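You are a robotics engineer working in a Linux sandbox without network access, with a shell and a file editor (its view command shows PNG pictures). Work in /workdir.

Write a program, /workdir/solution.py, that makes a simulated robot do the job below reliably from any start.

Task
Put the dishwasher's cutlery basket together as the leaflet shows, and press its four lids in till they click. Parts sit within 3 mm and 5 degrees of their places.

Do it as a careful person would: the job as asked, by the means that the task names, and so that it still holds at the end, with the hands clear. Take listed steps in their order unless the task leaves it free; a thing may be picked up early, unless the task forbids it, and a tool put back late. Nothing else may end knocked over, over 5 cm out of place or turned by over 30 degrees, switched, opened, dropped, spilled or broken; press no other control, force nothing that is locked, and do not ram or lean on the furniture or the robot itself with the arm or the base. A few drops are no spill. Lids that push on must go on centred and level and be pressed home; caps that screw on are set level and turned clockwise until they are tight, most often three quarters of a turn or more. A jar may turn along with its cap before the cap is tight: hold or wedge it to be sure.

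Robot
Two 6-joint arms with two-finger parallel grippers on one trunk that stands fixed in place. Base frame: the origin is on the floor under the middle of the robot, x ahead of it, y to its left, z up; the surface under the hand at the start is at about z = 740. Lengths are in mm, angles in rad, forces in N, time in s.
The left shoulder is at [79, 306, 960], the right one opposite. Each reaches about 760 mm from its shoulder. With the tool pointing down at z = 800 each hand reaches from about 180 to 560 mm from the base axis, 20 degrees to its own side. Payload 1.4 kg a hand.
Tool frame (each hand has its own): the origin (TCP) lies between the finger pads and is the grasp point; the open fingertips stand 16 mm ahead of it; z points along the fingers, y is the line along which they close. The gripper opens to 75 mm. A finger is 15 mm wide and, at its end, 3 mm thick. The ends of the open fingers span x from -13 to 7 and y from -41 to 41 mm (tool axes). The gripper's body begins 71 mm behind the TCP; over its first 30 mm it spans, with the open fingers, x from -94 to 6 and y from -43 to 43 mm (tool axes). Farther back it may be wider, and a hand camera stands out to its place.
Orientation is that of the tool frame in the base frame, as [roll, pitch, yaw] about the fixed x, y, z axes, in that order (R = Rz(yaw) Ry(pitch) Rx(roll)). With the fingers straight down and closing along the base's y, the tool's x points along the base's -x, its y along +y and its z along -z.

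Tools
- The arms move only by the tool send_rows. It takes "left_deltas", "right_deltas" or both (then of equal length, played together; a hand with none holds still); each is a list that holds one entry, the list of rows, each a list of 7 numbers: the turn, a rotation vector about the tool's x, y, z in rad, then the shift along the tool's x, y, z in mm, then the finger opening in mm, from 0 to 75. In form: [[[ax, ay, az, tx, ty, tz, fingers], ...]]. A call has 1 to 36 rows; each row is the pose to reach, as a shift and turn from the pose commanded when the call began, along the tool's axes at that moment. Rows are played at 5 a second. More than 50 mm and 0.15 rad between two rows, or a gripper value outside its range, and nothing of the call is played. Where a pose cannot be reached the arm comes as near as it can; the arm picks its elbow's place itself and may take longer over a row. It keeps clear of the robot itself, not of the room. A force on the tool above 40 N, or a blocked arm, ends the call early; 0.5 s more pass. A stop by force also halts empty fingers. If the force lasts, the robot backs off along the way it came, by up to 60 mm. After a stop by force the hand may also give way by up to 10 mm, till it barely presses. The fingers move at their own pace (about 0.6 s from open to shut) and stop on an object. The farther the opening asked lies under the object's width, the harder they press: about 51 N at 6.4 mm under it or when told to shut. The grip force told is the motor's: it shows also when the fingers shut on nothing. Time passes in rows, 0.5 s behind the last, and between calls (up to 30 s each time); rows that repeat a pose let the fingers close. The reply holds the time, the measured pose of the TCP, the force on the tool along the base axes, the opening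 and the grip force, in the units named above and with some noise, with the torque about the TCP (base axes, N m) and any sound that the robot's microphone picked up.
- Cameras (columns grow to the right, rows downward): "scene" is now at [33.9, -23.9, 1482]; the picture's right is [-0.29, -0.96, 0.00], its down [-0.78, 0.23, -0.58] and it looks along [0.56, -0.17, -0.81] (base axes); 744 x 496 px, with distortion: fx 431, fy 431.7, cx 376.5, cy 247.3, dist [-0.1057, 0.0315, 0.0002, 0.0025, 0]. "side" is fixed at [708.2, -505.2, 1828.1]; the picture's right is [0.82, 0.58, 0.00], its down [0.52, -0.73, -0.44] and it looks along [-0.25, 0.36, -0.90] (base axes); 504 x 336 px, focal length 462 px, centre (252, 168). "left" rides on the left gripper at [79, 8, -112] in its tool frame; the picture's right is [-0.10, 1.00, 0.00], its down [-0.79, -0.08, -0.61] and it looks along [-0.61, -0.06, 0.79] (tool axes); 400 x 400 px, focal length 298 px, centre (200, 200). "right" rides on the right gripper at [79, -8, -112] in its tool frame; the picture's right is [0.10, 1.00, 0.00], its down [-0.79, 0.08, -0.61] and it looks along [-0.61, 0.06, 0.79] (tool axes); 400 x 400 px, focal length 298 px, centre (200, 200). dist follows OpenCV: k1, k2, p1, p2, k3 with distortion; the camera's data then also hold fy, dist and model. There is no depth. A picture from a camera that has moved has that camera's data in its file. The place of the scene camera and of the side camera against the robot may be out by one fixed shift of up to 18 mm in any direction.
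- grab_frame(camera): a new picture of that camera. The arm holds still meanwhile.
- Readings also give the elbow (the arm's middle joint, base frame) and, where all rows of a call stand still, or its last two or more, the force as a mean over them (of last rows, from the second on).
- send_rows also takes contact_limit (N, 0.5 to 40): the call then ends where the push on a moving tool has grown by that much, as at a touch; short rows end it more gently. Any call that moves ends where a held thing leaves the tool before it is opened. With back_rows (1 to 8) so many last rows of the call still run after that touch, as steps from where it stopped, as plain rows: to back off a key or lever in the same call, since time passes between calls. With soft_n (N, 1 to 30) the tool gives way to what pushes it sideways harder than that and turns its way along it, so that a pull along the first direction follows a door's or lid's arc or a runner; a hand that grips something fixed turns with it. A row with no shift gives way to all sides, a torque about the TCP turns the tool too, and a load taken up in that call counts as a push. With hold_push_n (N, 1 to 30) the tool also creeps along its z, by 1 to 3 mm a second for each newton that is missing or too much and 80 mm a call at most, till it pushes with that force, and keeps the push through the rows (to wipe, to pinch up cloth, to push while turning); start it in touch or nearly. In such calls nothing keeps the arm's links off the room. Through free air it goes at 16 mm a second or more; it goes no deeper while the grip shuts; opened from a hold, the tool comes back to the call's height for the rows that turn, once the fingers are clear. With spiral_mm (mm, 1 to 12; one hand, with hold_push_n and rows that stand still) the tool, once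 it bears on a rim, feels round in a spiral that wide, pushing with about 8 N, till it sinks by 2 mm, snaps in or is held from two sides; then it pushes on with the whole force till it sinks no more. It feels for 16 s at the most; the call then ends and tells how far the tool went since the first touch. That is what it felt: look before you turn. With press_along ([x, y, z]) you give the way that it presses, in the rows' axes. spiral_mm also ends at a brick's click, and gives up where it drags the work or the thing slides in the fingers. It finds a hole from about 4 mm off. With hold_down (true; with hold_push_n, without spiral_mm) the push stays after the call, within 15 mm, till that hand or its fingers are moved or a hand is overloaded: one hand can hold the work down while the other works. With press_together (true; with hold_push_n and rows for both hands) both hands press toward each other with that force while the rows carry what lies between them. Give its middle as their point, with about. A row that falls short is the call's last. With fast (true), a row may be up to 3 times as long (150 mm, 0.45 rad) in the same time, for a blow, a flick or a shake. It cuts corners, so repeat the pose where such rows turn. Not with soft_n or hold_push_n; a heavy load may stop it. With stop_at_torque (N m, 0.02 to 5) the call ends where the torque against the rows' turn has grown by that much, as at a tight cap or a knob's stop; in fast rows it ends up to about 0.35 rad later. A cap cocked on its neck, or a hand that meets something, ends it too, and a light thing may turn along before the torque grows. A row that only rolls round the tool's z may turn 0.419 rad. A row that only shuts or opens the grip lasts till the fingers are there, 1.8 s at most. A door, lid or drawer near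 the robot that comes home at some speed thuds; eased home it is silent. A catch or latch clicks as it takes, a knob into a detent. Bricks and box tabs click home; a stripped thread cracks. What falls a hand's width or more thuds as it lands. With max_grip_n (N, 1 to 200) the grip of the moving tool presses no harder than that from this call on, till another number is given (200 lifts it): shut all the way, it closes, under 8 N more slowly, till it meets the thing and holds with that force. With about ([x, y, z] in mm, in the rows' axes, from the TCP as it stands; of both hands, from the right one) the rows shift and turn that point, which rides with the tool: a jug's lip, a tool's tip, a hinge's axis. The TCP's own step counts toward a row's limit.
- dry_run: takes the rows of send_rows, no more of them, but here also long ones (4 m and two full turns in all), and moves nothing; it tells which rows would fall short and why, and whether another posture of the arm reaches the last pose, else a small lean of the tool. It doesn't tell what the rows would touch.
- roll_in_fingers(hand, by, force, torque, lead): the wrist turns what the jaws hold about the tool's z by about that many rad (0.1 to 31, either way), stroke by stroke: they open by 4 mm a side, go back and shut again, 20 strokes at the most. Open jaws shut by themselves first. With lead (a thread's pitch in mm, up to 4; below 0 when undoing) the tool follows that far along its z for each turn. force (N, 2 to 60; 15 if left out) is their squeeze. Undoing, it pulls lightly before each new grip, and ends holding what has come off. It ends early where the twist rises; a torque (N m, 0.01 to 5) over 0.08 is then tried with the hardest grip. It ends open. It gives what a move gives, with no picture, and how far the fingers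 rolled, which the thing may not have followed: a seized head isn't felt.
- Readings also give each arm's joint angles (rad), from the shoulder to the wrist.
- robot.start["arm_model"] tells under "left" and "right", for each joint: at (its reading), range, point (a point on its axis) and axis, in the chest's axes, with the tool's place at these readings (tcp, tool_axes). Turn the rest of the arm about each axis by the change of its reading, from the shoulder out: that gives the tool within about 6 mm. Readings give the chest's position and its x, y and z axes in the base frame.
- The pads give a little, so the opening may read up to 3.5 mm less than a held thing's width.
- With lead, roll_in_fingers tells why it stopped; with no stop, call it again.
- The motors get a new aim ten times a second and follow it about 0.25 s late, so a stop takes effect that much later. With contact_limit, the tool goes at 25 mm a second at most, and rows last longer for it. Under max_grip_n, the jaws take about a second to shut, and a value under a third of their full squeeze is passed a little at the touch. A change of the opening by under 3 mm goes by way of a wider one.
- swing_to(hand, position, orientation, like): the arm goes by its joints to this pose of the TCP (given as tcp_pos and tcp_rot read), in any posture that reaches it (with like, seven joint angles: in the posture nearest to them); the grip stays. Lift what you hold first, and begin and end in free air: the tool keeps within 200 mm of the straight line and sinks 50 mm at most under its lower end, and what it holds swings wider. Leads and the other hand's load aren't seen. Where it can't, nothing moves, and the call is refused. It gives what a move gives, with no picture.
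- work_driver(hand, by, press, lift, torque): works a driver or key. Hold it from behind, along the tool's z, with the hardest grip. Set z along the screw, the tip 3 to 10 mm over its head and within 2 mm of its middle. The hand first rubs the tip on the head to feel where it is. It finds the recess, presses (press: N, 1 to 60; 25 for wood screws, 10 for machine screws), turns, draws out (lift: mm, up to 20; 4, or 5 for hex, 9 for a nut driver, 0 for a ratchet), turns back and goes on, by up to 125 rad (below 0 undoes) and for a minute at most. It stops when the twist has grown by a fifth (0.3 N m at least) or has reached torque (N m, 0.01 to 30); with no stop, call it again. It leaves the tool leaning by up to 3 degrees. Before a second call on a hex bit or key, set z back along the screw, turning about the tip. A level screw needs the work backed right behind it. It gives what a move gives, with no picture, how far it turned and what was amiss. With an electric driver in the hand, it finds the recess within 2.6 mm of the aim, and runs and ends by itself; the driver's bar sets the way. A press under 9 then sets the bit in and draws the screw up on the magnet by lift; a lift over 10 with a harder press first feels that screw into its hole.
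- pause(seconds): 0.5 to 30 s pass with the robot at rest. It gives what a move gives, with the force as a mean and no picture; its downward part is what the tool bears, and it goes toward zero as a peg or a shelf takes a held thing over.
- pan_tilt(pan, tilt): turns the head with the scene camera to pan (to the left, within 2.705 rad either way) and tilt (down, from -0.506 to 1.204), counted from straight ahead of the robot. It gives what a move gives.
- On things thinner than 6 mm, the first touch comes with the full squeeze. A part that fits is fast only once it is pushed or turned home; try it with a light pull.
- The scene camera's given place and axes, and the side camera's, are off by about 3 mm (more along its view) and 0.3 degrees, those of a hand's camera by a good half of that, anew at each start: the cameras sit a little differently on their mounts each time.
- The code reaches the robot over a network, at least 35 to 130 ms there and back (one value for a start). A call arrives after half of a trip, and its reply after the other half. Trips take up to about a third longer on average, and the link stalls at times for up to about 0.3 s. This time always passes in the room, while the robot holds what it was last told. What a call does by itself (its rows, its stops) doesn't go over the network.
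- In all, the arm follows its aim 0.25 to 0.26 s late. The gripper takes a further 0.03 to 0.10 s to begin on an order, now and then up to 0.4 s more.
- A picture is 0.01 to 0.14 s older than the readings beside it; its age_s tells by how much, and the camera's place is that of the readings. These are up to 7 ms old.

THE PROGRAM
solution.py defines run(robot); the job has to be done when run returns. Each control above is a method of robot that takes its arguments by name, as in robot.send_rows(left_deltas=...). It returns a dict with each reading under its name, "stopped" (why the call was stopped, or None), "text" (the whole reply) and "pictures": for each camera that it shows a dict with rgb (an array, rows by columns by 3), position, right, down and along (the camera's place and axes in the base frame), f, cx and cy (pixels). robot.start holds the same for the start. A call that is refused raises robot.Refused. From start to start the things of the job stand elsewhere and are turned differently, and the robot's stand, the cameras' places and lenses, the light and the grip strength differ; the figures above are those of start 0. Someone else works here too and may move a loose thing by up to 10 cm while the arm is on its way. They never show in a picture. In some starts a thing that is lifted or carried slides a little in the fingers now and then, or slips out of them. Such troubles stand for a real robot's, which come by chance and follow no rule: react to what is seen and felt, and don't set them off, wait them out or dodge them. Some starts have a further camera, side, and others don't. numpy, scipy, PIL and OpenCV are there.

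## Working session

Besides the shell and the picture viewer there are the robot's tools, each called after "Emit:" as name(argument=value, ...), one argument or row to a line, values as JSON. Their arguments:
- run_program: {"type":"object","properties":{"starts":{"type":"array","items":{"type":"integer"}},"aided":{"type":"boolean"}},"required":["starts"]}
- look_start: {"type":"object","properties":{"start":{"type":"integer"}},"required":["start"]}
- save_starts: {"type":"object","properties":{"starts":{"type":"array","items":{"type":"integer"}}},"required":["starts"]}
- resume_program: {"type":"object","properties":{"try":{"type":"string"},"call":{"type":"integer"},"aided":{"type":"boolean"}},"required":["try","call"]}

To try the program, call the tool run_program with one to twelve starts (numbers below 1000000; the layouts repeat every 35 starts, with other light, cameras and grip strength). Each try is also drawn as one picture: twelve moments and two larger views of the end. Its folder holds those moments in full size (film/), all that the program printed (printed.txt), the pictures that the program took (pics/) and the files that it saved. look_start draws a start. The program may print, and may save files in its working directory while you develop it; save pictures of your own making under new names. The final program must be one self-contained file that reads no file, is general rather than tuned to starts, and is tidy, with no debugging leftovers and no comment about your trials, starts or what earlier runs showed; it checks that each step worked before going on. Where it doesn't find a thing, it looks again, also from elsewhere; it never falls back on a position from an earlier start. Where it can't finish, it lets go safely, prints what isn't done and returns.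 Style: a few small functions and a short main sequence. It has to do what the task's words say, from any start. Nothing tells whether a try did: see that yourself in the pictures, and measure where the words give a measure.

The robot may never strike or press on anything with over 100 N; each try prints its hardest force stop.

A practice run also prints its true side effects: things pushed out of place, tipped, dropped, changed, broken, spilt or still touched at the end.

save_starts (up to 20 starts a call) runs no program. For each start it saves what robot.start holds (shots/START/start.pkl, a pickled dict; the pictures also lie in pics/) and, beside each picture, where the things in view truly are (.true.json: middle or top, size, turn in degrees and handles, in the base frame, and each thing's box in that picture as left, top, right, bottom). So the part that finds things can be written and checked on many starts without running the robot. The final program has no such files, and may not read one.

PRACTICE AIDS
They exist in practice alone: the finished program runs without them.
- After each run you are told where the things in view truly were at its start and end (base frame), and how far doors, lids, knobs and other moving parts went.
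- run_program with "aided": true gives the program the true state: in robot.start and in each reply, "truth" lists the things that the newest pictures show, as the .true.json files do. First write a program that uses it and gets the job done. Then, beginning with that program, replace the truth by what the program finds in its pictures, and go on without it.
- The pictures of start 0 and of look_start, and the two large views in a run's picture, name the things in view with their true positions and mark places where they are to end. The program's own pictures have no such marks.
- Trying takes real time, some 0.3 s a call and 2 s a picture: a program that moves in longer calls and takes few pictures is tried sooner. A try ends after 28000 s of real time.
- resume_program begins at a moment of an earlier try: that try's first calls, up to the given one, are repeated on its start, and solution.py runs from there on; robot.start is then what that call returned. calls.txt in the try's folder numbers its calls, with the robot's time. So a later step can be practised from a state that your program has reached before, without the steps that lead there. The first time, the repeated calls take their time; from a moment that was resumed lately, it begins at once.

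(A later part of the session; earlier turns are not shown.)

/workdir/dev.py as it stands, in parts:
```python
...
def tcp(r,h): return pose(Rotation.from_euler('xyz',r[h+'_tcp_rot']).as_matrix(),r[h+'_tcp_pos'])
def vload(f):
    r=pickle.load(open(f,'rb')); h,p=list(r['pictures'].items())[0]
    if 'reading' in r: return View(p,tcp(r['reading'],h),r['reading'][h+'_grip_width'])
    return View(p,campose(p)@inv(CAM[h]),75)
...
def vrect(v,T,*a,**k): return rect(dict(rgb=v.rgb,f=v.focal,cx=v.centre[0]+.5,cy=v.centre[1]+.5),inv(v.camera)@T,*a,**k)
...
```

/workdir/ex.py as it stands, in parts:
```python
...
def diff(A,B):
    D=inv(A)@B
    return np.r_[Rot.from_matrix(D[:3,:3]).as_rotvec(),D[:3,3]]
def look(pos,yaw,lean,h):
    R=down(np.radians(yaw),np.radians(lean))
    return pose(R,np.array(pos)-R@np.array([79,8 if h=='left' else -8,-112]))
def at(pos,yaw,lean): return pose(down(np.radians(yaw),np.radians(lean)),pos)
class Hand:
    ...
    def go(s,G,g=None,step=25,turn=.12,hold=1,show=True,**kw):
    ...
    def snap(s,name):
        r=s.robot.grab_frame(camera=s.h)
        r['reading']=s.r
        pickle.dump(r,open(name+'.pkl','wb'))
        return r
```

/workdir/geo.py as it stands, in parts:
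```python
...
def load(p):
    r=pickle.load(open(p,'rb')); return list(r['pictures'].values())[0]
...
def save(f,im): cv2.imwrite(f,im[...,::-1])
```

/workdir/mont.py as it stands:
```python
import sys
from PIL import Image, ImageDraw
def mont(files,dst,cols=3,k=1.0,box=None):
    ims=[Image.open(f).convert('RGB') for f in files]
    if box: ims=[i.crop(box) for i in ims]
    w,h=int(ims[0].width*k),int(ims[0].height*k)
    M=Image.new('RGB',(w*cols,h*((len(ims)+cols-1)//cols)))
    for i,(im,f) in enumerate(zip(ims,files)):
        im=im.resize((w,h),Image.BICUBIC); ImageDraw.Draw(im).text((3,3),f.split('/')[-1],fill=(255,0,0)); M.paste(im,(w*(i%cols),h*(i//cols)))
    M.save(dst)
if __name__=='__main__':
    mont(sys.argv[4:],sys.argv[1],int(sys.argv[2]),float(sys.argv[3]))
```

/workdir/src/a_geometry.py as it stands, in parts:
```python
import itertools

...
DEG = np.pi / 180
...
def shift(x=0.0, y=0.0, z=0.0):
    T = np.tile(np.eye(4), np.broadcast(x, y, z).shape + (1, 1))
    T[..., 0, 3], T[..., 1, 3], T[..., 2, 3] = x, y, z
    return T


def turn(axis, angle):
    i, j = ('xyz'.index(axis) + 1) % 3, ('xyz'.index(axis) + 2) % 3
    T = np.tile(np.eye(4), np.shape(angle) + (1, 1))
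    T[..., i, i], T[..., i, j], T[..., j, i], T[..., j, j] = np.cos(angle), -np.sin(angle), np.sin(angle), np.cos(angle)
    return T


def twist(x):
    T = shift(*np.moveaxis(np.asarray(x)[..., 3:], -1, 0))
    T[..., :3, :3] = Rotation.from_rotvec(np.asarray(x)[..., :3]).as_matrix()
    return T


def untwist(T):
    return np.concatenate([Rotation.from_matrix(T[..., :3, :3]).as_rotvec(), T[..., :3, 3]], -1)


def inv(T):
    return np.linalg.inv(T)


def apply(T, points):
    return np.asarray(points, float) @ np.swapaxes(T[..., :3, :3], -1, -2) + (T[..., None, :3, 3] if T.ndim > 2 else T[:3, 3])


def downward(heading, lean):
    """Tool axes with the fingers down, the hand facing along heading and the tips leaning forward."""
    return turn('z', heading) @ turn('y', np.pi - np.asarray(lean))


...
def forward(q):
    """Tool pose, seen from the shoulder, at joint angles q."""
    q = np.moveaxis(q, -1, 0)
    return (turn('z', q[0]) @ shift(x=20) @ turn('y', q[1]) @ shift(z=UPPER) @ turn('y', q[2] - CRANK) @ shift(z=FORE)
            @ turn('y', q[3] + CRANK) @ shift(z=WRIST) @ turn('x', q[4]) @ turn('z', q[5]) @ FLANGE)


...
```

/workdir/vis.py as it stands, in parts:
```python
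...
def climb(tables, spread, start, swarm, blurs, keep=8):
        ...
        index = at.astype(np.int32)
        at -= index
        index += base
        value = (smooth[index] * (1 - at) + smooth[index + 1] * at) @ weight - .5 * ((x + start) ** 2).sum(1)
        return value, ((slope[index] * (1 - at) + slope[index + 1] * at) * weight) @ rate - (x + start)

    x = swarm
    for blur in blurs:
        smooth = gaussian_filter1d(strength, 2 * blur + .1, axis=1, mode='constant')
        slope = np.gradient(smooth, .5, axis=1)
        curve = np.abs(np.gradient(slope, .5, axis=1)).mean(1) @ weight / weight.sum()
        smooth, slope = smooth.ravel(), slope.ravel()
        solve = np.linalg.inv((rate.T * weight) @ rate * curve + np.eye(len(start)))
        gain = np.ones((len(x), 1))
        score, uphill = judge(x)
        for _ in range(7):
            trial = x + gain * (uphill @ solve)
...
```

```bash
cd /workdir; cat > t2.py <<'E'
exec(open('src/a_geometry.py').read())
import pickle,numpy as np
np.set_printoptions(precision=2,suppress=True,linewidth=200)
for s in(24,3):
    L=pickle.load(open(f'runs/009_start{s}/log.pkl','rb'))
    tag=np.array([l[0] for l in L]);C=np.array([l[1] for l in L]);M=np.array([l[2] for l in L])
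    i=np.flatnonzero(tag=='move');sg=np.sign(C[i]-M[i-1]);far=np.abs(C[i]-M[i-1])>.022
    o=C[i]-M[i+1]
    up=np.array([o[far[:,j]&(sg[:,j]>0),j].mean() for j in range(6)]);dn=np.array([o[far[:,j]&(sg[:,j]<0),j].mean() for j in range(6)])
    pred=np.clip(M[i-1],C[i]-up,C[i]-dn)
    e=untwist(inv(forward(pred))@forward(M[i+1]))*([1e3]*3+[1]*3)
    print(s,'resid tool frame',e.std(0),e[:30].std(0),e[30:].std(0),e[::2].std(0),e[1::2].std(0));print(np.corrcoef(e.T))
    print('autocorr',[round(np.corrcoef(e[1:,j],e[:-1,j])[0,1],2) for j in range(6)])
    i=np.flatnonzero(tag=='creep')[5:25]
    e=untwist(inv(forward(C[i]-up))@forward(M[i]))*([1e3]*3+[1]*3);print(e.std(0));print(e.T)
E
python3 t2.py
```

```text
24 resid tool frame [2.9  5.34 2.56 1.03 0.67 1.38] [3.05 5.38 2.67 1.   0.77 1.55] [2.73 5.08 2.4  1.   0.55 1.18] [2.45 5.16 2.7  0.98 0.64 1.43] [3.28 5.4  2.41 1.04 0.7  1.33]
[[ 1.   -0.59 -0.13 -0.62 -0.58 -0.49]
 [-0.59  1.    0.18  0.87  0.54  0.67]
 [-0.13  0.18  1.    0.27 -0.02  0.19]
 [-0.62  0.87  0.27  1.    0.5   0.69]
 [-0.58  0.54 -0.02  0.5   1.    0.37]
 [-0.49  0.67  0.19  0.69  0.37  1.  ]]
autocorr [np.float64(-0.11), np.float64(-0.18), np.float64(-0.13), np.float64(-0.17), np.float64(-0.18), np.float64(-0.0)]
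[1.7  3.29 2.17 0.69 0.37 0.97]
[[-0.29 -0.81 -0.23 -2.23 -4.86 -4.29 -3.37 -3.81  0.32 -0.85 -4.03 -1.39 -2.91 -4.    1.56 -0.76 -2.1  -1.46 -3.08 -2.49]
 [ 3.49  3.15  4.89  7.58  6.22 13.95  5.64  5.08  8.86  7.52 10.18  5.87 11.58  7.21 10.67 13.31  7.95  1.59 10.28  4.92]
 [ 0.67  2.03 -0.46 -0.95  0.46 -1.82 -2.51  5.87  1.58  1.13  0.82 -0.69 -2.85 -2.34  3.37  3.16  2.71  2.23  0.29 -0.14]
 [ 0.95  0.89  0.82  1.92  1.99  2.44  1.34  1.13  1.42  1.8   2.04  0.76  1.69  0.91  2.18  3.52  2.66  1.54  2.16  1.97]
 [ 0.34 -0.38  0.73  0.36  0.32  0.85  0.28 -0.02  0.63  0.46  0.6   0.58  0.62  1.13  0.92  0.9   0.73  0.3   1.3   0.52]
 [-0.51 -0.38 -0.1   1.34  0.77  1.67  0.83  0.64  1.3   1.53  1.91  0.82  1.81  2.08  3.14  3.22  2.29  1.28  1.73  1.21]]
3 resid tool frame [2.64 4.13 3.   0.97 0.66 1.1 ] [2.28 4.21 3.08 0.81 0.71 1.16] [2.91 3.69 2.84 1.06 0.61 0.99] [2.38 4.01 3.47 1.03 0.68 1.1 ] [2.79 4.17 2.43 0.9  0.65 1.1 ]
[[ 1.   -0.44 -0.11 -0.56 -0.55 -0.52]
 [-0.44  1.    0.13  0.83  0.55  0.56]
 [-0.11  0.13  1.    0.31 -0.02  0.16]
 [-0.56  0.83  0.31  1.    0.52  0.5 ]
 [-0.55  0.55 -0.02  0.52  1.    0.35]
 [-0.52  0.56  0.16  0.5   0.35  1.  ]]
autocorr [np.float64(-0.2), np.float64(-0.01), np.float64(-0.3), np.float64(-0.16), np.float64(0.05), np.float64(0.09)]
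[2.61 3.2  2.19 0.7  0.4  0.65]
[[-4.59 -4.44 -3.41 -5.36 -4.39 -3.65 -5.72 -3.52 -5.05 -6.22 -7.41  1.73  0.67 -1.13 -5.14 -4.72 -8.05 -0.77  0.46 -1.96]
 [ 9.89  5.67  1.37  9.97  3.66 -0.63  7.05  0.56  6.27  5.94  0.6   5.38  2.01  3.58  8.16  3.87  4.51  4.25 -2.26  4.36]
 [ 3.62 -0.95 -1.61  2.91  2.23  0.64  0.34  6.58  4.33  3.9   3.34 -0.88 -0.35  2.31  4.11  1.68  1.41 -1.87  2.63  2.61]
 [ 2.    0.98  0.46  1.99  0.72 -0.1   1.38  0.46  0.86  1.69  0.91  0.52  0.32  0.78  2.42  1.74  1.81  0.69 -0.12  1.13]
 [ 0.98  1.19  0.33  0.91  0.56  0.24  0.93  0.33  0.87  0.63  0.12  0.57  0.69  1.12  1.66  1.25  0.83  1.51  0.83  0.93]
 [ 2.39  1.42  1.45  2.4   1.59  0.38  1.69  0.71  0.93  1.38  0.6   0.58  0.84  1.21  2.55  1.67  1.82  1.04  0.18  1.13]]
```

```bash
cd /workdir; cat > solution.py <<'E'
import sys; sys.path.insert(0,'/workdir')
from ex import *
def run(robot):
    L,R=Hand(robot,'left'),Hand(robot,'right')
    L.go(at([330,20,900],0,0),g=3,show=False)
    R.go(look([330,-250,950],90,45,'right'),g=75)
    for i,(yaw,g) in enumerate(((0,0),(-90,6),(-90,30),(45,6))):
        L.go(at([330,20,900],yaw,0),g=g,hold=5,show=False)
        R.r=L.r
        R.snap(f'g{i}')
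E
```

```text
(no output)
```

Emit:
run_program(
  starts=[24],
  aided=true,
)

```text
start 24: the program ran to its end; ended at 21 s after 10 calls; force stops 0; side effects: none; picture: runs/010_start24/film.png
truly, at the start (base frame, mm): dishwasher cutlery basket middle [615.0, -19.0, 787.0], turned 20.0 degrees; basket divider middle [553.0, 218.0, 787.0], turned 0.0 degrees; basket divider middle [553.0, 178.0, 787.0], turned 0.0 degrees; basket divider middle [553.0, 138.0, 787.0], turned 0.0 degrees; basket handle middle [545.0, -178.0, 813.0], turned 14.0 degrees; slotted basket lid middle [435.0, 283.0, 751.0], turned -60.0 degrees; slotted basket lid middle [421.0, 127.0, 751.0], turned -171.0 degrees; slotted basket lid middle [437.0, -26.0, 751.0], turned -90.0 degrees; slotted basket lid middle [399.0, -173.0, 751.0], turned -105.0 degrees; toothed window arm middle [424.0, 430.0, 746.0], turned -88.0 degrees; gear cover middle [428.0, 601.0, 752.0], turned -90.0 degrees; handle stand middle [545.0, -178.0, 751.0], turned 14.0 degrees; toothed window arm middle [508.0, 430.0, 746.0], turned -93.0 degrees; bronze foot bearing middle [525.0, 556.0, 746.0], turned -90.0 degrees; thumb nut middle [525.0, 616.0, 747.0], turned -90.0 degrees; spacer ring middle [600.0, 411.0, 744.0], turned -90.0 degrees
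truly, at the end (base frame, mm): dishwasher cutlery basket middle [615.0, -19.0, 787.0], turned 20.0 degrees; basket divider middle [553.0, 218.0, 787.0], turned 0.0 degrees; basket divider middle [553.0, 178.0, 787.0], turned 0.0 degrees; basket divider middle [553.0, 138.0, 787.0], turned 0.0 degrees; basket handle middle [545.0, -178.0, 813.0], turned 14.0 degrees; slotted basket lid middle [435.0, 283.0, 751.0], turned -60.0 degrees; slotted basket lid middle [421.0, 127.0, 751.0], turned -171.0 degrees; slotted basket lid middle [437.0, -26.0, 751.0], turned -90.0 degrees; slotted basket lid middle [399.0, -173.0, 751.0], turned -105.0 degrees; handle stand middle [545.0, -178.0, 751.0], turned 14.0 degrees; divider stand middle [553.0, 178.0, 751.0], turned 0.0 degrees; bamboo linen tray middle [600.0, -405.0, 762.0], turned -90.0 degrees
right t 8.3 cmd [ 322.  -114.9  926.7] off [ 3.1 -0.3  3. ] [ 0.5  0.2 -0.6] F [-0.6, 0.8, 0.9] w 75.2 None []
```

```bash
cd /workdir; cat > t3.py <<'E'
from dev import *
ims=[]
for i,(u,ur) in enumerate((([1,0,0],(-130,130)),([0,1,0],(-70,70)),([0,1,0],(-70,70)))):
    f=f'runs/010_start24/g{i}.pkl';v=vload(f);r=pickle.load(open(f,'rb'))
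    T=tcp(r['reading'],'left')
    ims.append(vrect(v,T,[0,0,0],u,[0,0,-1],ur,(-40,200),k=3,grid=20,gain=.5))
save('v/grip.png',np.hstack(ims))
E
python3 t3.py
```

```text
(no output)
```

View /workdir/v/grip.png

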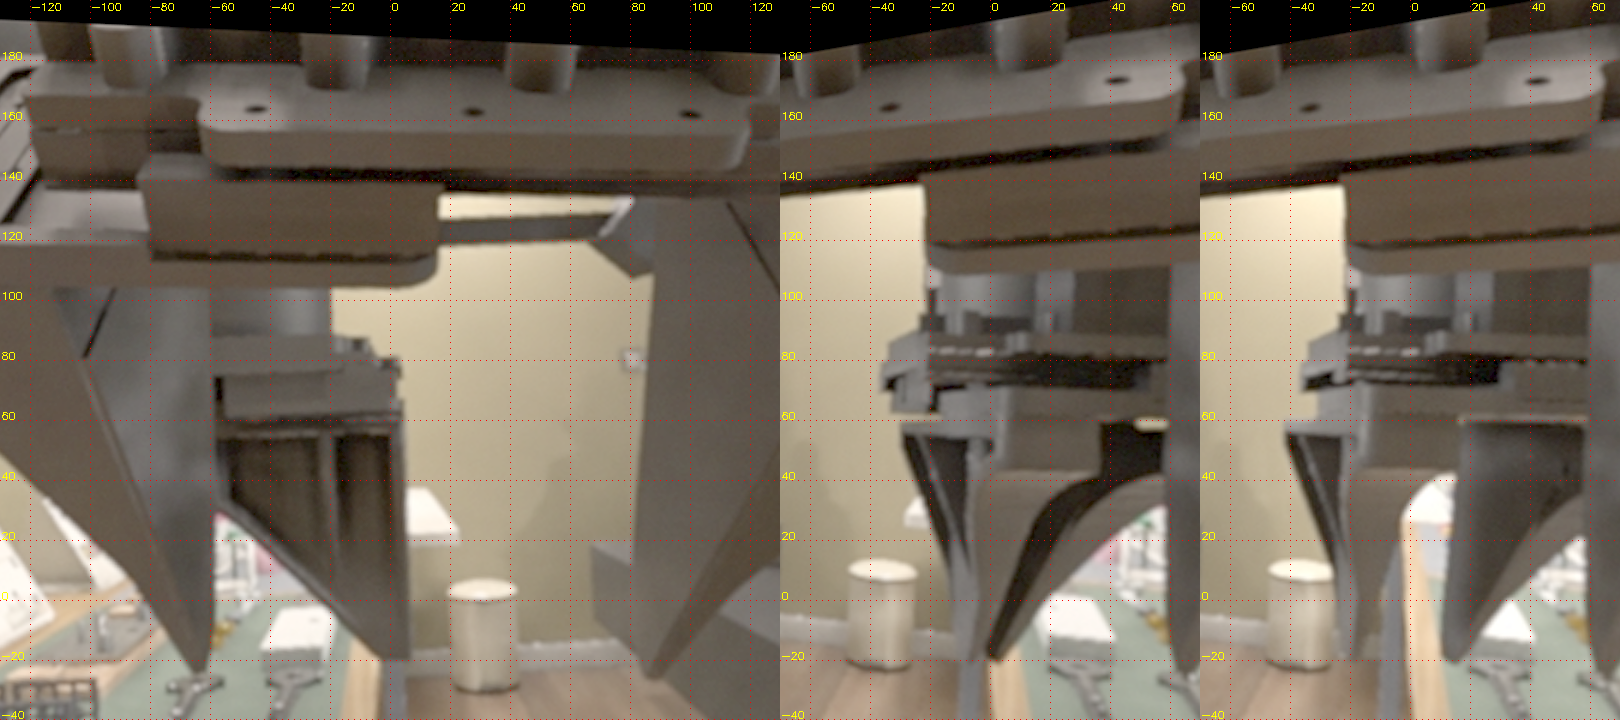

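```bash
cd /workdir; ls runs/004_start11/pics runs/003_start11/pics | head -60; python3 mont.py v/m.png 5 0.8 $(ls runs/003_start11/pics/*left.png runs/003_start11/pics/*right.png runs/004_start11/pics/*left.png runs/004_start11/pics/*right.png | grep -v 000_ | head -20)
```

```text
runs/003_start11/pics:
000_left.json
000_left.png
000_right.json
000_right.png
000_scene.json
000_scene.png
000_side.json
000_side.png
003_right.json
003_right.png
006_right.json
006_right.png
008_right.json
008_right.png
010_right.json
010_right.png
012_right.json
012_right.png
015_right.json
015_right.png
017_right.json
017_right.png
020_right.json
020_right.png
022_right.json
022_right.png

runs/004_start11/pics:
000_left.json
000_left.png
000_right.json
000_right.png
000_scene.json
000_scene.png
000_side.json
000_side.png
005_right.json
005_right.png
007_right.json
007_right.png
009_right.json
009_right.png
012_right.json
012_right.png
014_right.json
014_right.png
016_right.json
016_right.png
019_right.json
019_right.png
021_right.json
021_right.png
025_right.json
025_right.png
027_right.json
027_right.png
030_right.json
030_right.png
032_right.json
```

View /workdir/v/m.png

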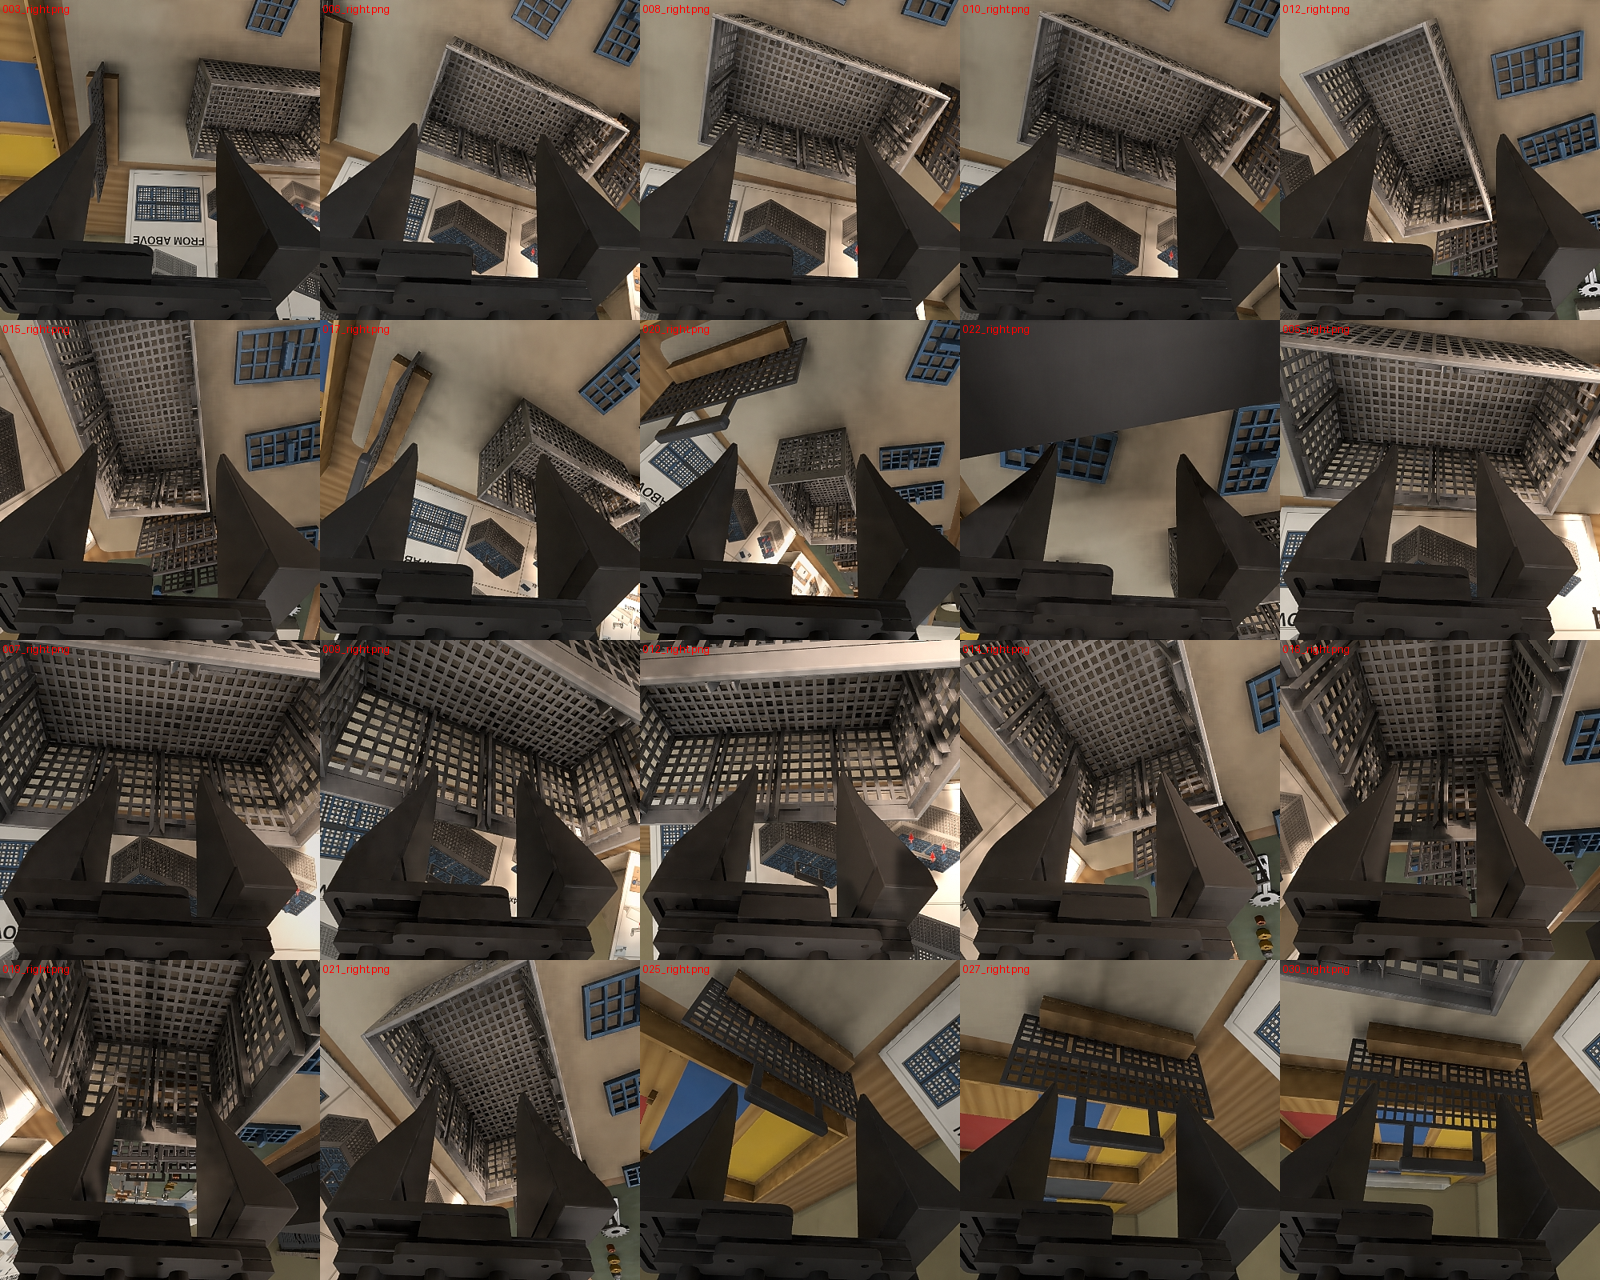

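```bash
cd /workdir; cat > src/b_parts.py <<'E'


# ---------------------------------------------------------------- the parts, built of boxes about the middle of their underside

def box(x, y, z):
    return np.sort(np.array([x, y, z], float).T, axis=0)


def lattice(x, y, z, cells, bar=2.6, frame=4.0):
    whole, bars = box(x, y, z), []
    for axis in np.flatnonzero(cells):
        lo, hi = whole[:, axis]
        middles = np.linspace(lo + frame, hi - frame, cells[axis] + 1)[1:-1]
        for span in [(lo, lo + frame), (hi - frame, hi)] + [(m - bar / 2, m + bar / 2) for m in middles]:
            bars.append(whole.copy())
            bars[-1][:, axis] = span
    return bars


def mirrored(boxes, *axes):
    for axis in axes:
        boxes = boxes + [np.sort(b * (1 - 2 * np.eye(3)[axis]), axis=0) for b in boxes]
    return boxes


def pinch(x, y, z, heading, leans):
    """Tool poses with the fingertips at a point of a part, from both of its like sides."""
    return [turn('z', half) @ shift(x, y, z) @ downward(heading * DEG, lean * DEG) @ shift(z=-16)
            for half in (0, np.pi) for lean in leans]


class Kind:
    """Fine boxes for seeing, coarse ones for keeping clear, ways to hold it, and the seats that it offers."""

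    def __init__(self, name, boxes, solids, grips=(), width=0.0, seats=()):
        self.name, self.boxes, self.solids, self.grips = name, boxes, solids, np.array(grips)
        self.width, self.seats = width, seats


PLATE = (-1.5, 1.5)
DIVIDER = Kind('divider',
               lattice((-51.5, 51.5), PLATE, (0, 41), (10, 0, 3)) + mirrored(lattice((2.5, 51.5), PLATE, (41, 83), (4, 0, 4)), 0),
               [box((-51.5, 51.5), PLATE, (0, 83))], pinch(-24, 0, 66, 0, range(5, 31, 5)), 3)
HANDLE = Kind('handle',
              lattice((-97.5, 97.5), PLATE, (43, 92), (20, 0, 4)) + [box((-39, 39), (-4.5, 4.5), (122, 133.5))]
              + mirrored(lattice((2.5, 46.75), PLATE, (0, 43), (4, 0, 4)) + lattice((51.75, 97.5), PLATE, (0, 43), (4, 0, 4))
                         + [box((28, 36), PLATE, (92, 122))], 0),
              [box((-97.5, 97.5), PLATE, (0, 92)), box((-39, 39), (-5, 5), (92, 134))], pinch(-77, 0, 76, 0, (20, 25, 30)), 3)
LID = Kind('lid', lattice((-45.5, 45.5), (-24.5, 24.5), (0, 8), (6, 3, 0)) + [box((-3.25, 3.25), (-12, 12), (8, 22))],
           [box((-45.5, 45.5), (-24.5, 24.5), (0, 8)), box((-3.25, 3.25), (-12, 12), (8, 22))], pinch(0, 0, 10, 90, (20, 23)), 6.5)
RACK = Kind('rack', [box((-40, 40), (-62, 62), (0, 6))] + mirrored([box((-40, 40), y, (6, 22)) for y in ((2, 38), (42, 62))], 1),
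            [box((-40, 40), (-62, 62), (0, 22))], seats=[(DIVIDER, shift(0, y, 6)) for y in (-40, 0, 40)])
STAND = Kind('stand', [box((-80, 80), (-22, 22), (0, 6))] + mirrored([box((-80, 80), (2, 22), (6, 22))], 1),
             [box((-80, 80), (-22, 22), (0, 22))], seats=[(HANDLE, shift(z=6))])
BASKET = Kind('basket',
              lattice((-101, 101), (-55, 55), (0, 3), (24, 13, 0))
              + mirrored(lattice((-101, 101), (52.5, 55), (3, 83), (20, 0, 7)) + [box((-101, 101), (52.5, 55), (83, 95))], 1)
              + mirrored(lattice((98.5, 101), (-52.5, 52.5), (3, 83), (0, 10, 7)) + [box((98.5, 101), (-55, 55), (83, 95))], 0)
              + mirrored([box((2.1, 4.6), (48, 52.5), (3, 92)), box((44.65, 47.15), (48, 52.5), (3, 83)),
                          box((51.35, 53.85), (48, 52.5), (3, 83)), box((94, 98.5), (2.1, 4.6), (3, 83)),
                          box((4.6, 20), (48.5, 52.5), (82, 86)), box((94.5, 98.5), (20, 52.5), (82, 86))], 0, 1),
              mirrored([box((-101, 101), (52.5, 55), (0, 95)), box((98.5, 101), (-55, 55), (0, 95))], 0, 1),
              [grip for side in (-1, 1) for at in ((-74, side * 53.75, 83, 0), (side * 99.75, -14, 87, 90))
               for grip in pinch(*at, (10, 20, 30))], 2.5,
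              [(DIVIDER, shift(x, 0, 3) @ turn('z', np.pi / 2)) for x in (-49.25, 0, 49.25)] + [(HANDLE, shift(z=3))]
              + [(LID, shift(x, y, 86)) for x in (-51.5, 51.5) for y in (-27, 27)])


class Shape:
    """A kind with some of its seats filled: its boxes, and points along their outer edges, grouped in short pieces."""
    STEP, PIECE = 1.5, 20.0

    def __init__(self, kind, filled):
        bodies = [(kind, np.eye(4))] + [kind.seats[i] for i in filled]
        self.boxes, self.solids = (np.unique([np.sort(apply(T, b), axis=0).round(3) for k, T in bodies for b in getattr(k, name)], axis=0)
                                   for name in ('boxes', 'solids'))
        rows = np.unique(np.vstack([edge_points(b, self.STEP) for b in self.boxes]), axis=0)
        axis = rows[:, 3].astype(int)
        u, v = np.eye(3)[(axis + 1) % 3] * rows[:, 4:5], np.eye(3)[(axis + 2) % 3] * rows[:, 5:6]
        keep = np.ones(len(rows), bool)
        for b, out in itertools.product(self.boxes, (u + v, u - v, v - u)):
            probe = rows[:, :3] + .1 * out
            keep &= ~((probe > b[0]) & (probe < b[1])).all(1)
        self.points, self.tangent, self.u, self.v = rows[keep, :3], np.eye(3)[axis[keep]], u[keep], v[keep]
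        key = np.c_[np.where(self.tangent > 0, np.round(self.points / self.PIECE), self.points), rows[keep, 3:]]
        self.piece = np.unique(key, axis=0, return_inverse=True)[1].ravel()
        self.long = np.bincount(self.piece)[self.piece] * self.STEP > .88 * self.PIECE
        self.skin = np.vstack([edge_points(b, 8.0)[:, :3] for b in self.solids])


def edge_points(b, step):
    """Rows of x, y, z, the edge's axis and the outward signs of its two faces."""
    rows = []
    for axis, side_j, side_k in itertools.product(range(3), (0, 1), (0, 1)):
        j, k = (axis + 1) % 3, (axis + 2) % 3
        ticks = (np.arange(np.ceil(b[0, axis] / step - .3), np.floor(b[1, axis] / step - .7) + 1) + .5) * step
        rows.append(np.tile([0., 0, 0, axis, 2 * side_j - 1, 2 * side_k - 1], (len(ticks), 1)))
        rows[-1][:, axis], rows[-1][:, j], rows[-1][:, k] = ticks, b[side_j, j], b[side_k, k]
    return np.vstack(rows)


@functools.lru_cache(None)
def shape_of(kind, filled=frozenset()):
    return Shape(kind, filled)


def finger(opening, side, heights=(0, 8, 16, 24, 32, 40, 50, 62, 75)):
    """Points on the four long edges of a finger, in the tool frame."""
    return np.array([(x, side * (opening / 2 + y), 16 - h) for h in heights for x in (5, -3 - 1.1 * h) for y in (0, 3 + .3 * h)])


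def hand(opening):
    bodies = (box((-94, 6), (-43, 43), (-101, -71)), box((65, 108), (-25, 25), (-140, -106)), box((-84, -4), (-40, 40), (-200, -150)))
    return np.vstack([finger(opening, 1), finger(opening, -1)] + [edge_points(b, 14.0)[:, :3] for b in bodies])
E
cat > src/c_vision.py <<'E'


# ---------------------------------------------------------------- seeing: the parts' edges are fitted to the hand cameras' pictures

def hidden(boxes, eye, points):
    slope = (1 / (points - eye + 1e-9)).astype(np.float32)
    corners = (boxes - eye).astype(np.float32)
    enter = np.zeros((len(points), len(boxes)), np.float32)
    leave = np.ones_like(enter)
    for axis in range(3):
        a, b = np.outer(slope[:, axis], corners[:, 0, axis]), np.outer(slope[:, axis], corners[:, 1, axis])
        enter, leave = np.maximum(enter, np.minimum(a, b)), np.minimum(leave, np.maximum(a, b))
    return (enter < leave).any(1)


class View:
    """A hand camera's picture. All poses here are in that hand's tool frame."""

    def __init__(self, picture, mount, opening):
        self.rgb, self.mount = picture['rgb'], mount
        self.focal, self.centre = picture['f'], np.array([picture['cx'], picture['cy']]) - .5
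        light = np.log(self.rgb.astype(np.float32) + 15)
        grey = cv2.GaussianBlur(light.mean(2), (0, 0), .6)
        tint = cv2.GaussianBlur(light[..., 0] - light[..., 2], (0, 0), .8) * 1.5
        slope = np.dstack([cv2.Sobel(plane, cv2.CV_32F, dx, 1 - dx, ksize=1) for plane in (grey, tint) for dx in (1, 0)])
        energy = cv2.GaussianBlur((slope ** 2).sum(2), (0, 0), 2.5)
        self.free = np.ones(grey.shape, np.uint8)
        self.free[int(self.project([[6, 0, -62]])[0, 1]):] = 0
        for side in (-1, 1):
            cv2.fillConvexPoly(self.free, cv2.convexHull(self.project(finger(opening, side)).astype(np.int32)), 0)
        self.free = cv2.erode(self.free, np.ones((7, 7), np.uint8), borderValue=0)
        self.slope = slope / np.sqrt(energy + .03 ** 2)[..., None] * self.free[..., None]

    def project(self, points):
        local = apply(inv(self.mount), points)
        return local[..., :2] / np.maximum(local[..., 2:], 1) * self.focal + self.centre

    def sees(self, points):
        pixel = np.clip(np.round(self.project(points)), 0, np.array(self.free.shape[::-1]) - 1).astype(int)
        return self.free[pixel[..., 1], pixel[..., 0]] > 0

    def visible(self, shape, T, others=()):
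        """Which edge points show, with other (shape, pose) pairs in the way."""
        eye = self.mount[:3, 3]
        to_eye = apply(inv(T), eye) - shape.points
        points = apply(T, shape.points + .05 * (shape.u + shape.v))
        shown = (((to_eye * shape.u).sum(1) > 0) | ((to_eye * shape.v).sum(1) > 0)) & self.sees(points)
        for body, place in [*others, (shape, T)]:
            local_eye, local = apply(inv(place), eye), apply(inv(place), points)
            behind = shown & hidden(np.array([[body.boxes.min((0, 1)), body.boxes.max((0, 1))]]), local_eye, local)
            shown[behind] = ~hidden(body.boxes, local_eye, local[behind])
        return np.flatnonzero(shown)

    def profiles(self, shape, T, shown, reach):
        """Per piece of edge: contrast against sideways offset, that offset's rate with the pose, and a weight."""
        shown = shown[np.argsort(shape.piece[shown], kind='stable')]
        points = shape.points[shown]
        pixel = self.project(apply(T, points))
        along = (self.project(apply(T, points + .1 * shape.tangent[shown])) - pixel) * 10 * shape.STEP
        length = np.linalg.norm(along, axis=1) + 1e-9
        normal = (along[:, ::-1] * [-1, 1] / length[:, None]).astype(np.float32)
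        rate = ((self.project(apply(T @ twist(np.eye(6) * 1e-4), points)) - pixel) * normal).sum(2).T * 1e4
        offsets = np.arange(-reach, reach + .1, .5, dtype=np.float32)
        found = cv2.remap(self.slope, pixel[:, None].astype(np.float32) + offsets[:, None] * normal[:, None], None, cv2.INTER_LINEAR)
        across = found[..., 0::2] * normal[:, None, :1] + found[..., 1::2] * normal[:, None, 1:]
        starts = np.flatnonzero(np.diff(shape.piece[shown], prepend=-1))
        share = (length / np.repeat(np.add.reduceat(length, starts), np.diff(starts, append=len(length)))).astype(np.float32)
        strength = np.minimum((np.add.reduceat(across * share[:, None, None], starts) ** 2).sum(2), 2)
        strength -= gaussian_filter1d(strength, 8, axis=1, mode='reflect')
        cell = tuple(np.clip(pixel[:, ::-1], 0, np.array(self.free.shape) - 1).astype(int).T)
        crowd = np.zeros(self.free.shape, np.float32)
        np.add.at(crowd, cell, length)
        weight = np.add.reduceat(length / np.maximum(cv2.GaussianBlur(crowd, (0, 0), 2)[cell] * 5, 1), starts) / 30
        return strength, np.add.reduceat(rate * share[:, None], starts), weight


def climb(profiles, spread, start, x, blurs, keep):
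    """Lets a swarm of pose changes x climb the edge profiles; gives the best distinct ones with their scores."""
    strength, rate, weight = profiles
    rate, weight = (rate @ spread).astype(np.float32), weight.astype(np.float32)
    reach, base = (strength.shape[1] - 1) / 4, np.arange(len(weight), dtype=np.int32) * strength.shape[1]

    def judge(x):
        at = np.clip(2 * (x.astype(np.float32) @ rate.T + reach), 0, 4 * reach - .01)
        index = at.astype(np.int32)
        at -= index
        index += base
        value = (smooth[index] * (1 - at) + smooth[index + 1] * at) @ weight - .5 * ((x + start) ** 2).sum(1)
        return value, ((slope[index] * (1 - at) + slope[index + 1] * at) * weight) @ rate - (x + start)

    for blur in blurs:
        smooth = gaussian_filter1d(strength, 2 * blur + .1, axis=1, mode='constant')
        slope = np.gradient(smooth, .5, axis=1)
        curve = np.abs(np.gradient(slope, .5, axis=1)).mean(1) @ weight / weight.sum()
        smooth, slope = smooth.ravel(), slope.ravel()
        solve, gain = inv((rate.T * weight) @ rate * curve + np.eye(6)), np.ones((len(x), 1))
        score, uphill = judge(x)
        for _ in range(7):
            trial = x + gain * (uphill @ solve)
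            new_score, new_uphill = judge(trial)
            better = (new_score > score)[:, None]
            x, uphill, gain = np.where(better, trial, x), np.where(better, new_uphill, uphill), gain * np.where(better, 1.5, .3)
            score = np.maximum(score, new_score)
        best = np.argsort(-score)[:max(len(x) // 2, keep)]
        x, score = x[best], score[best]
    picks = []
    for i in range(len(x)):
        if len(picks) < keep and (np.abs((x[picks] - x[i]) @ rate.T).mean(1) > .7).all():
            picks.append(i)
    return start + x[picks], score[picks]


Fit = collections.namedtuple('Fit', 'pose score quality noise')


def fit(view, shape, guess, cov, others=()):
    """The pose near guess (whose error has covariance cov) at which the shape's edges best match the picture."""
    spread, random, zero = np.linalg.cholesky(cov), np.random.default_rng(0), np.zeros(6)

    def polish(x, shown, size, count):
        profiles = view.profiles(shape, guess @ twist(spread @ x), shown, 10)
        rate = profiles[1] @ spread
        steps = random.normal(size=(count, 6)) @ np.linalg.cholesky(inv(rate.T @ rate / len(rate) * 6 / size ** 2 + np.eye(6))).T
        steps[0] = 0
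        xs, scores = climb(profiles, spread, x, steps, (.6, .3, 0), 1)
        return scores[0], xs[0], profiles

    shown, starts = view.visible(shape, guess, others), [zero]
    outline = shown[shape.long[shown]]
    if len(outline) > 20:
        scatter = np.median(np.linalg.norm(view.profiles(shape, guess, outline, 1)[1] @ spread, axis=1))
        profiles = view.profiles(shape, guess, outline, int(np.clip(3 * scatter + 5, 8, 60)))
        for blurs in ((3, 1.5, .7), (1.5, .7)):
            starts += list(climb(profiles, spread, zero, random.normal(size=(300, 6)), blurs, 3)[0])
    if len(shown) > 20:
        x = max((polish(x, shown, 3, 60) for x in starts), key=lambda result: result[0])[1]
        shown = view.visible(shape, guess @ twist(spread @ x), others)
    if len(shown) <= 20:
        return Fit(guess, 0.0, 0.0, cov)
    score, x, (_, rate, weight) = polish(polish(x, shown, 3, 100)[1], shown, .5, 4)
    noise = inv((rate.T * weight) @ rate * min(1, 20 / weight.sum()) + inv(doubt(30, 100)))
    return Fit(guess @ twist(spread @ x), score, score / weight.sum(), noise)


def doubt(degrees, mm, about=(0, 0, 0)):
    """Covariance of a pose that may be turned (about a point) and shifted by so much along each axis."""
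    spread = np.diag(np.r_[np.ones(3) * degrees * DEG, np.ones(3) * mm])
    spread[3:, :3] = np.cross(about, spread[:3, :3]).T
    return spread @ spread.T
E
sed -i 's/^import itertools/import collections\nimport functools\nimport itertools/' src/a_geometry.py
cat > core.py <<'E'
import glob
for f in sorted(glob.glob('/workdir/src/[a-y]_*.py')): exec(compile(open(f).read(),f,'exec'))
np.set_printoptions(precision=2,suppress=True,linewidth=200)
E
python3 -c "
from core import *
import pickle,time
s=pickle.load(open('shots/0/start.pkl','rb'))
def rd(r,h):
    T=shift(*r[h+'_tcp_pos']);T[:3,:3]=Rotation.from_euler('xyz',r[h+'_tcp_rot']).as_matrix();return T
p=s['pictures']['left'];T=shift(*p['position']);T[:3,:3]=np.c_[p['right'],p['down'],p['along']]
v=View(p,inv(rd(s,'left'))@T,75)
print(v.project([[6,0,-62],[6,0,-60],[6,40,-60],[6,-40,-60],[6,0,-55]]))
t=time.time();sh=shape_of(BASKET,frozenset(range(8)));print(time.time()-t,len(sh.points),len(hand(20)))
"
```

```text
[[198.41 295.27]
 [198.43 289.25]
 [340.64 280.65]
 [ 63.99 297.38]
 [198.47 275.15]]
2.6685264110565186 52700 228
```

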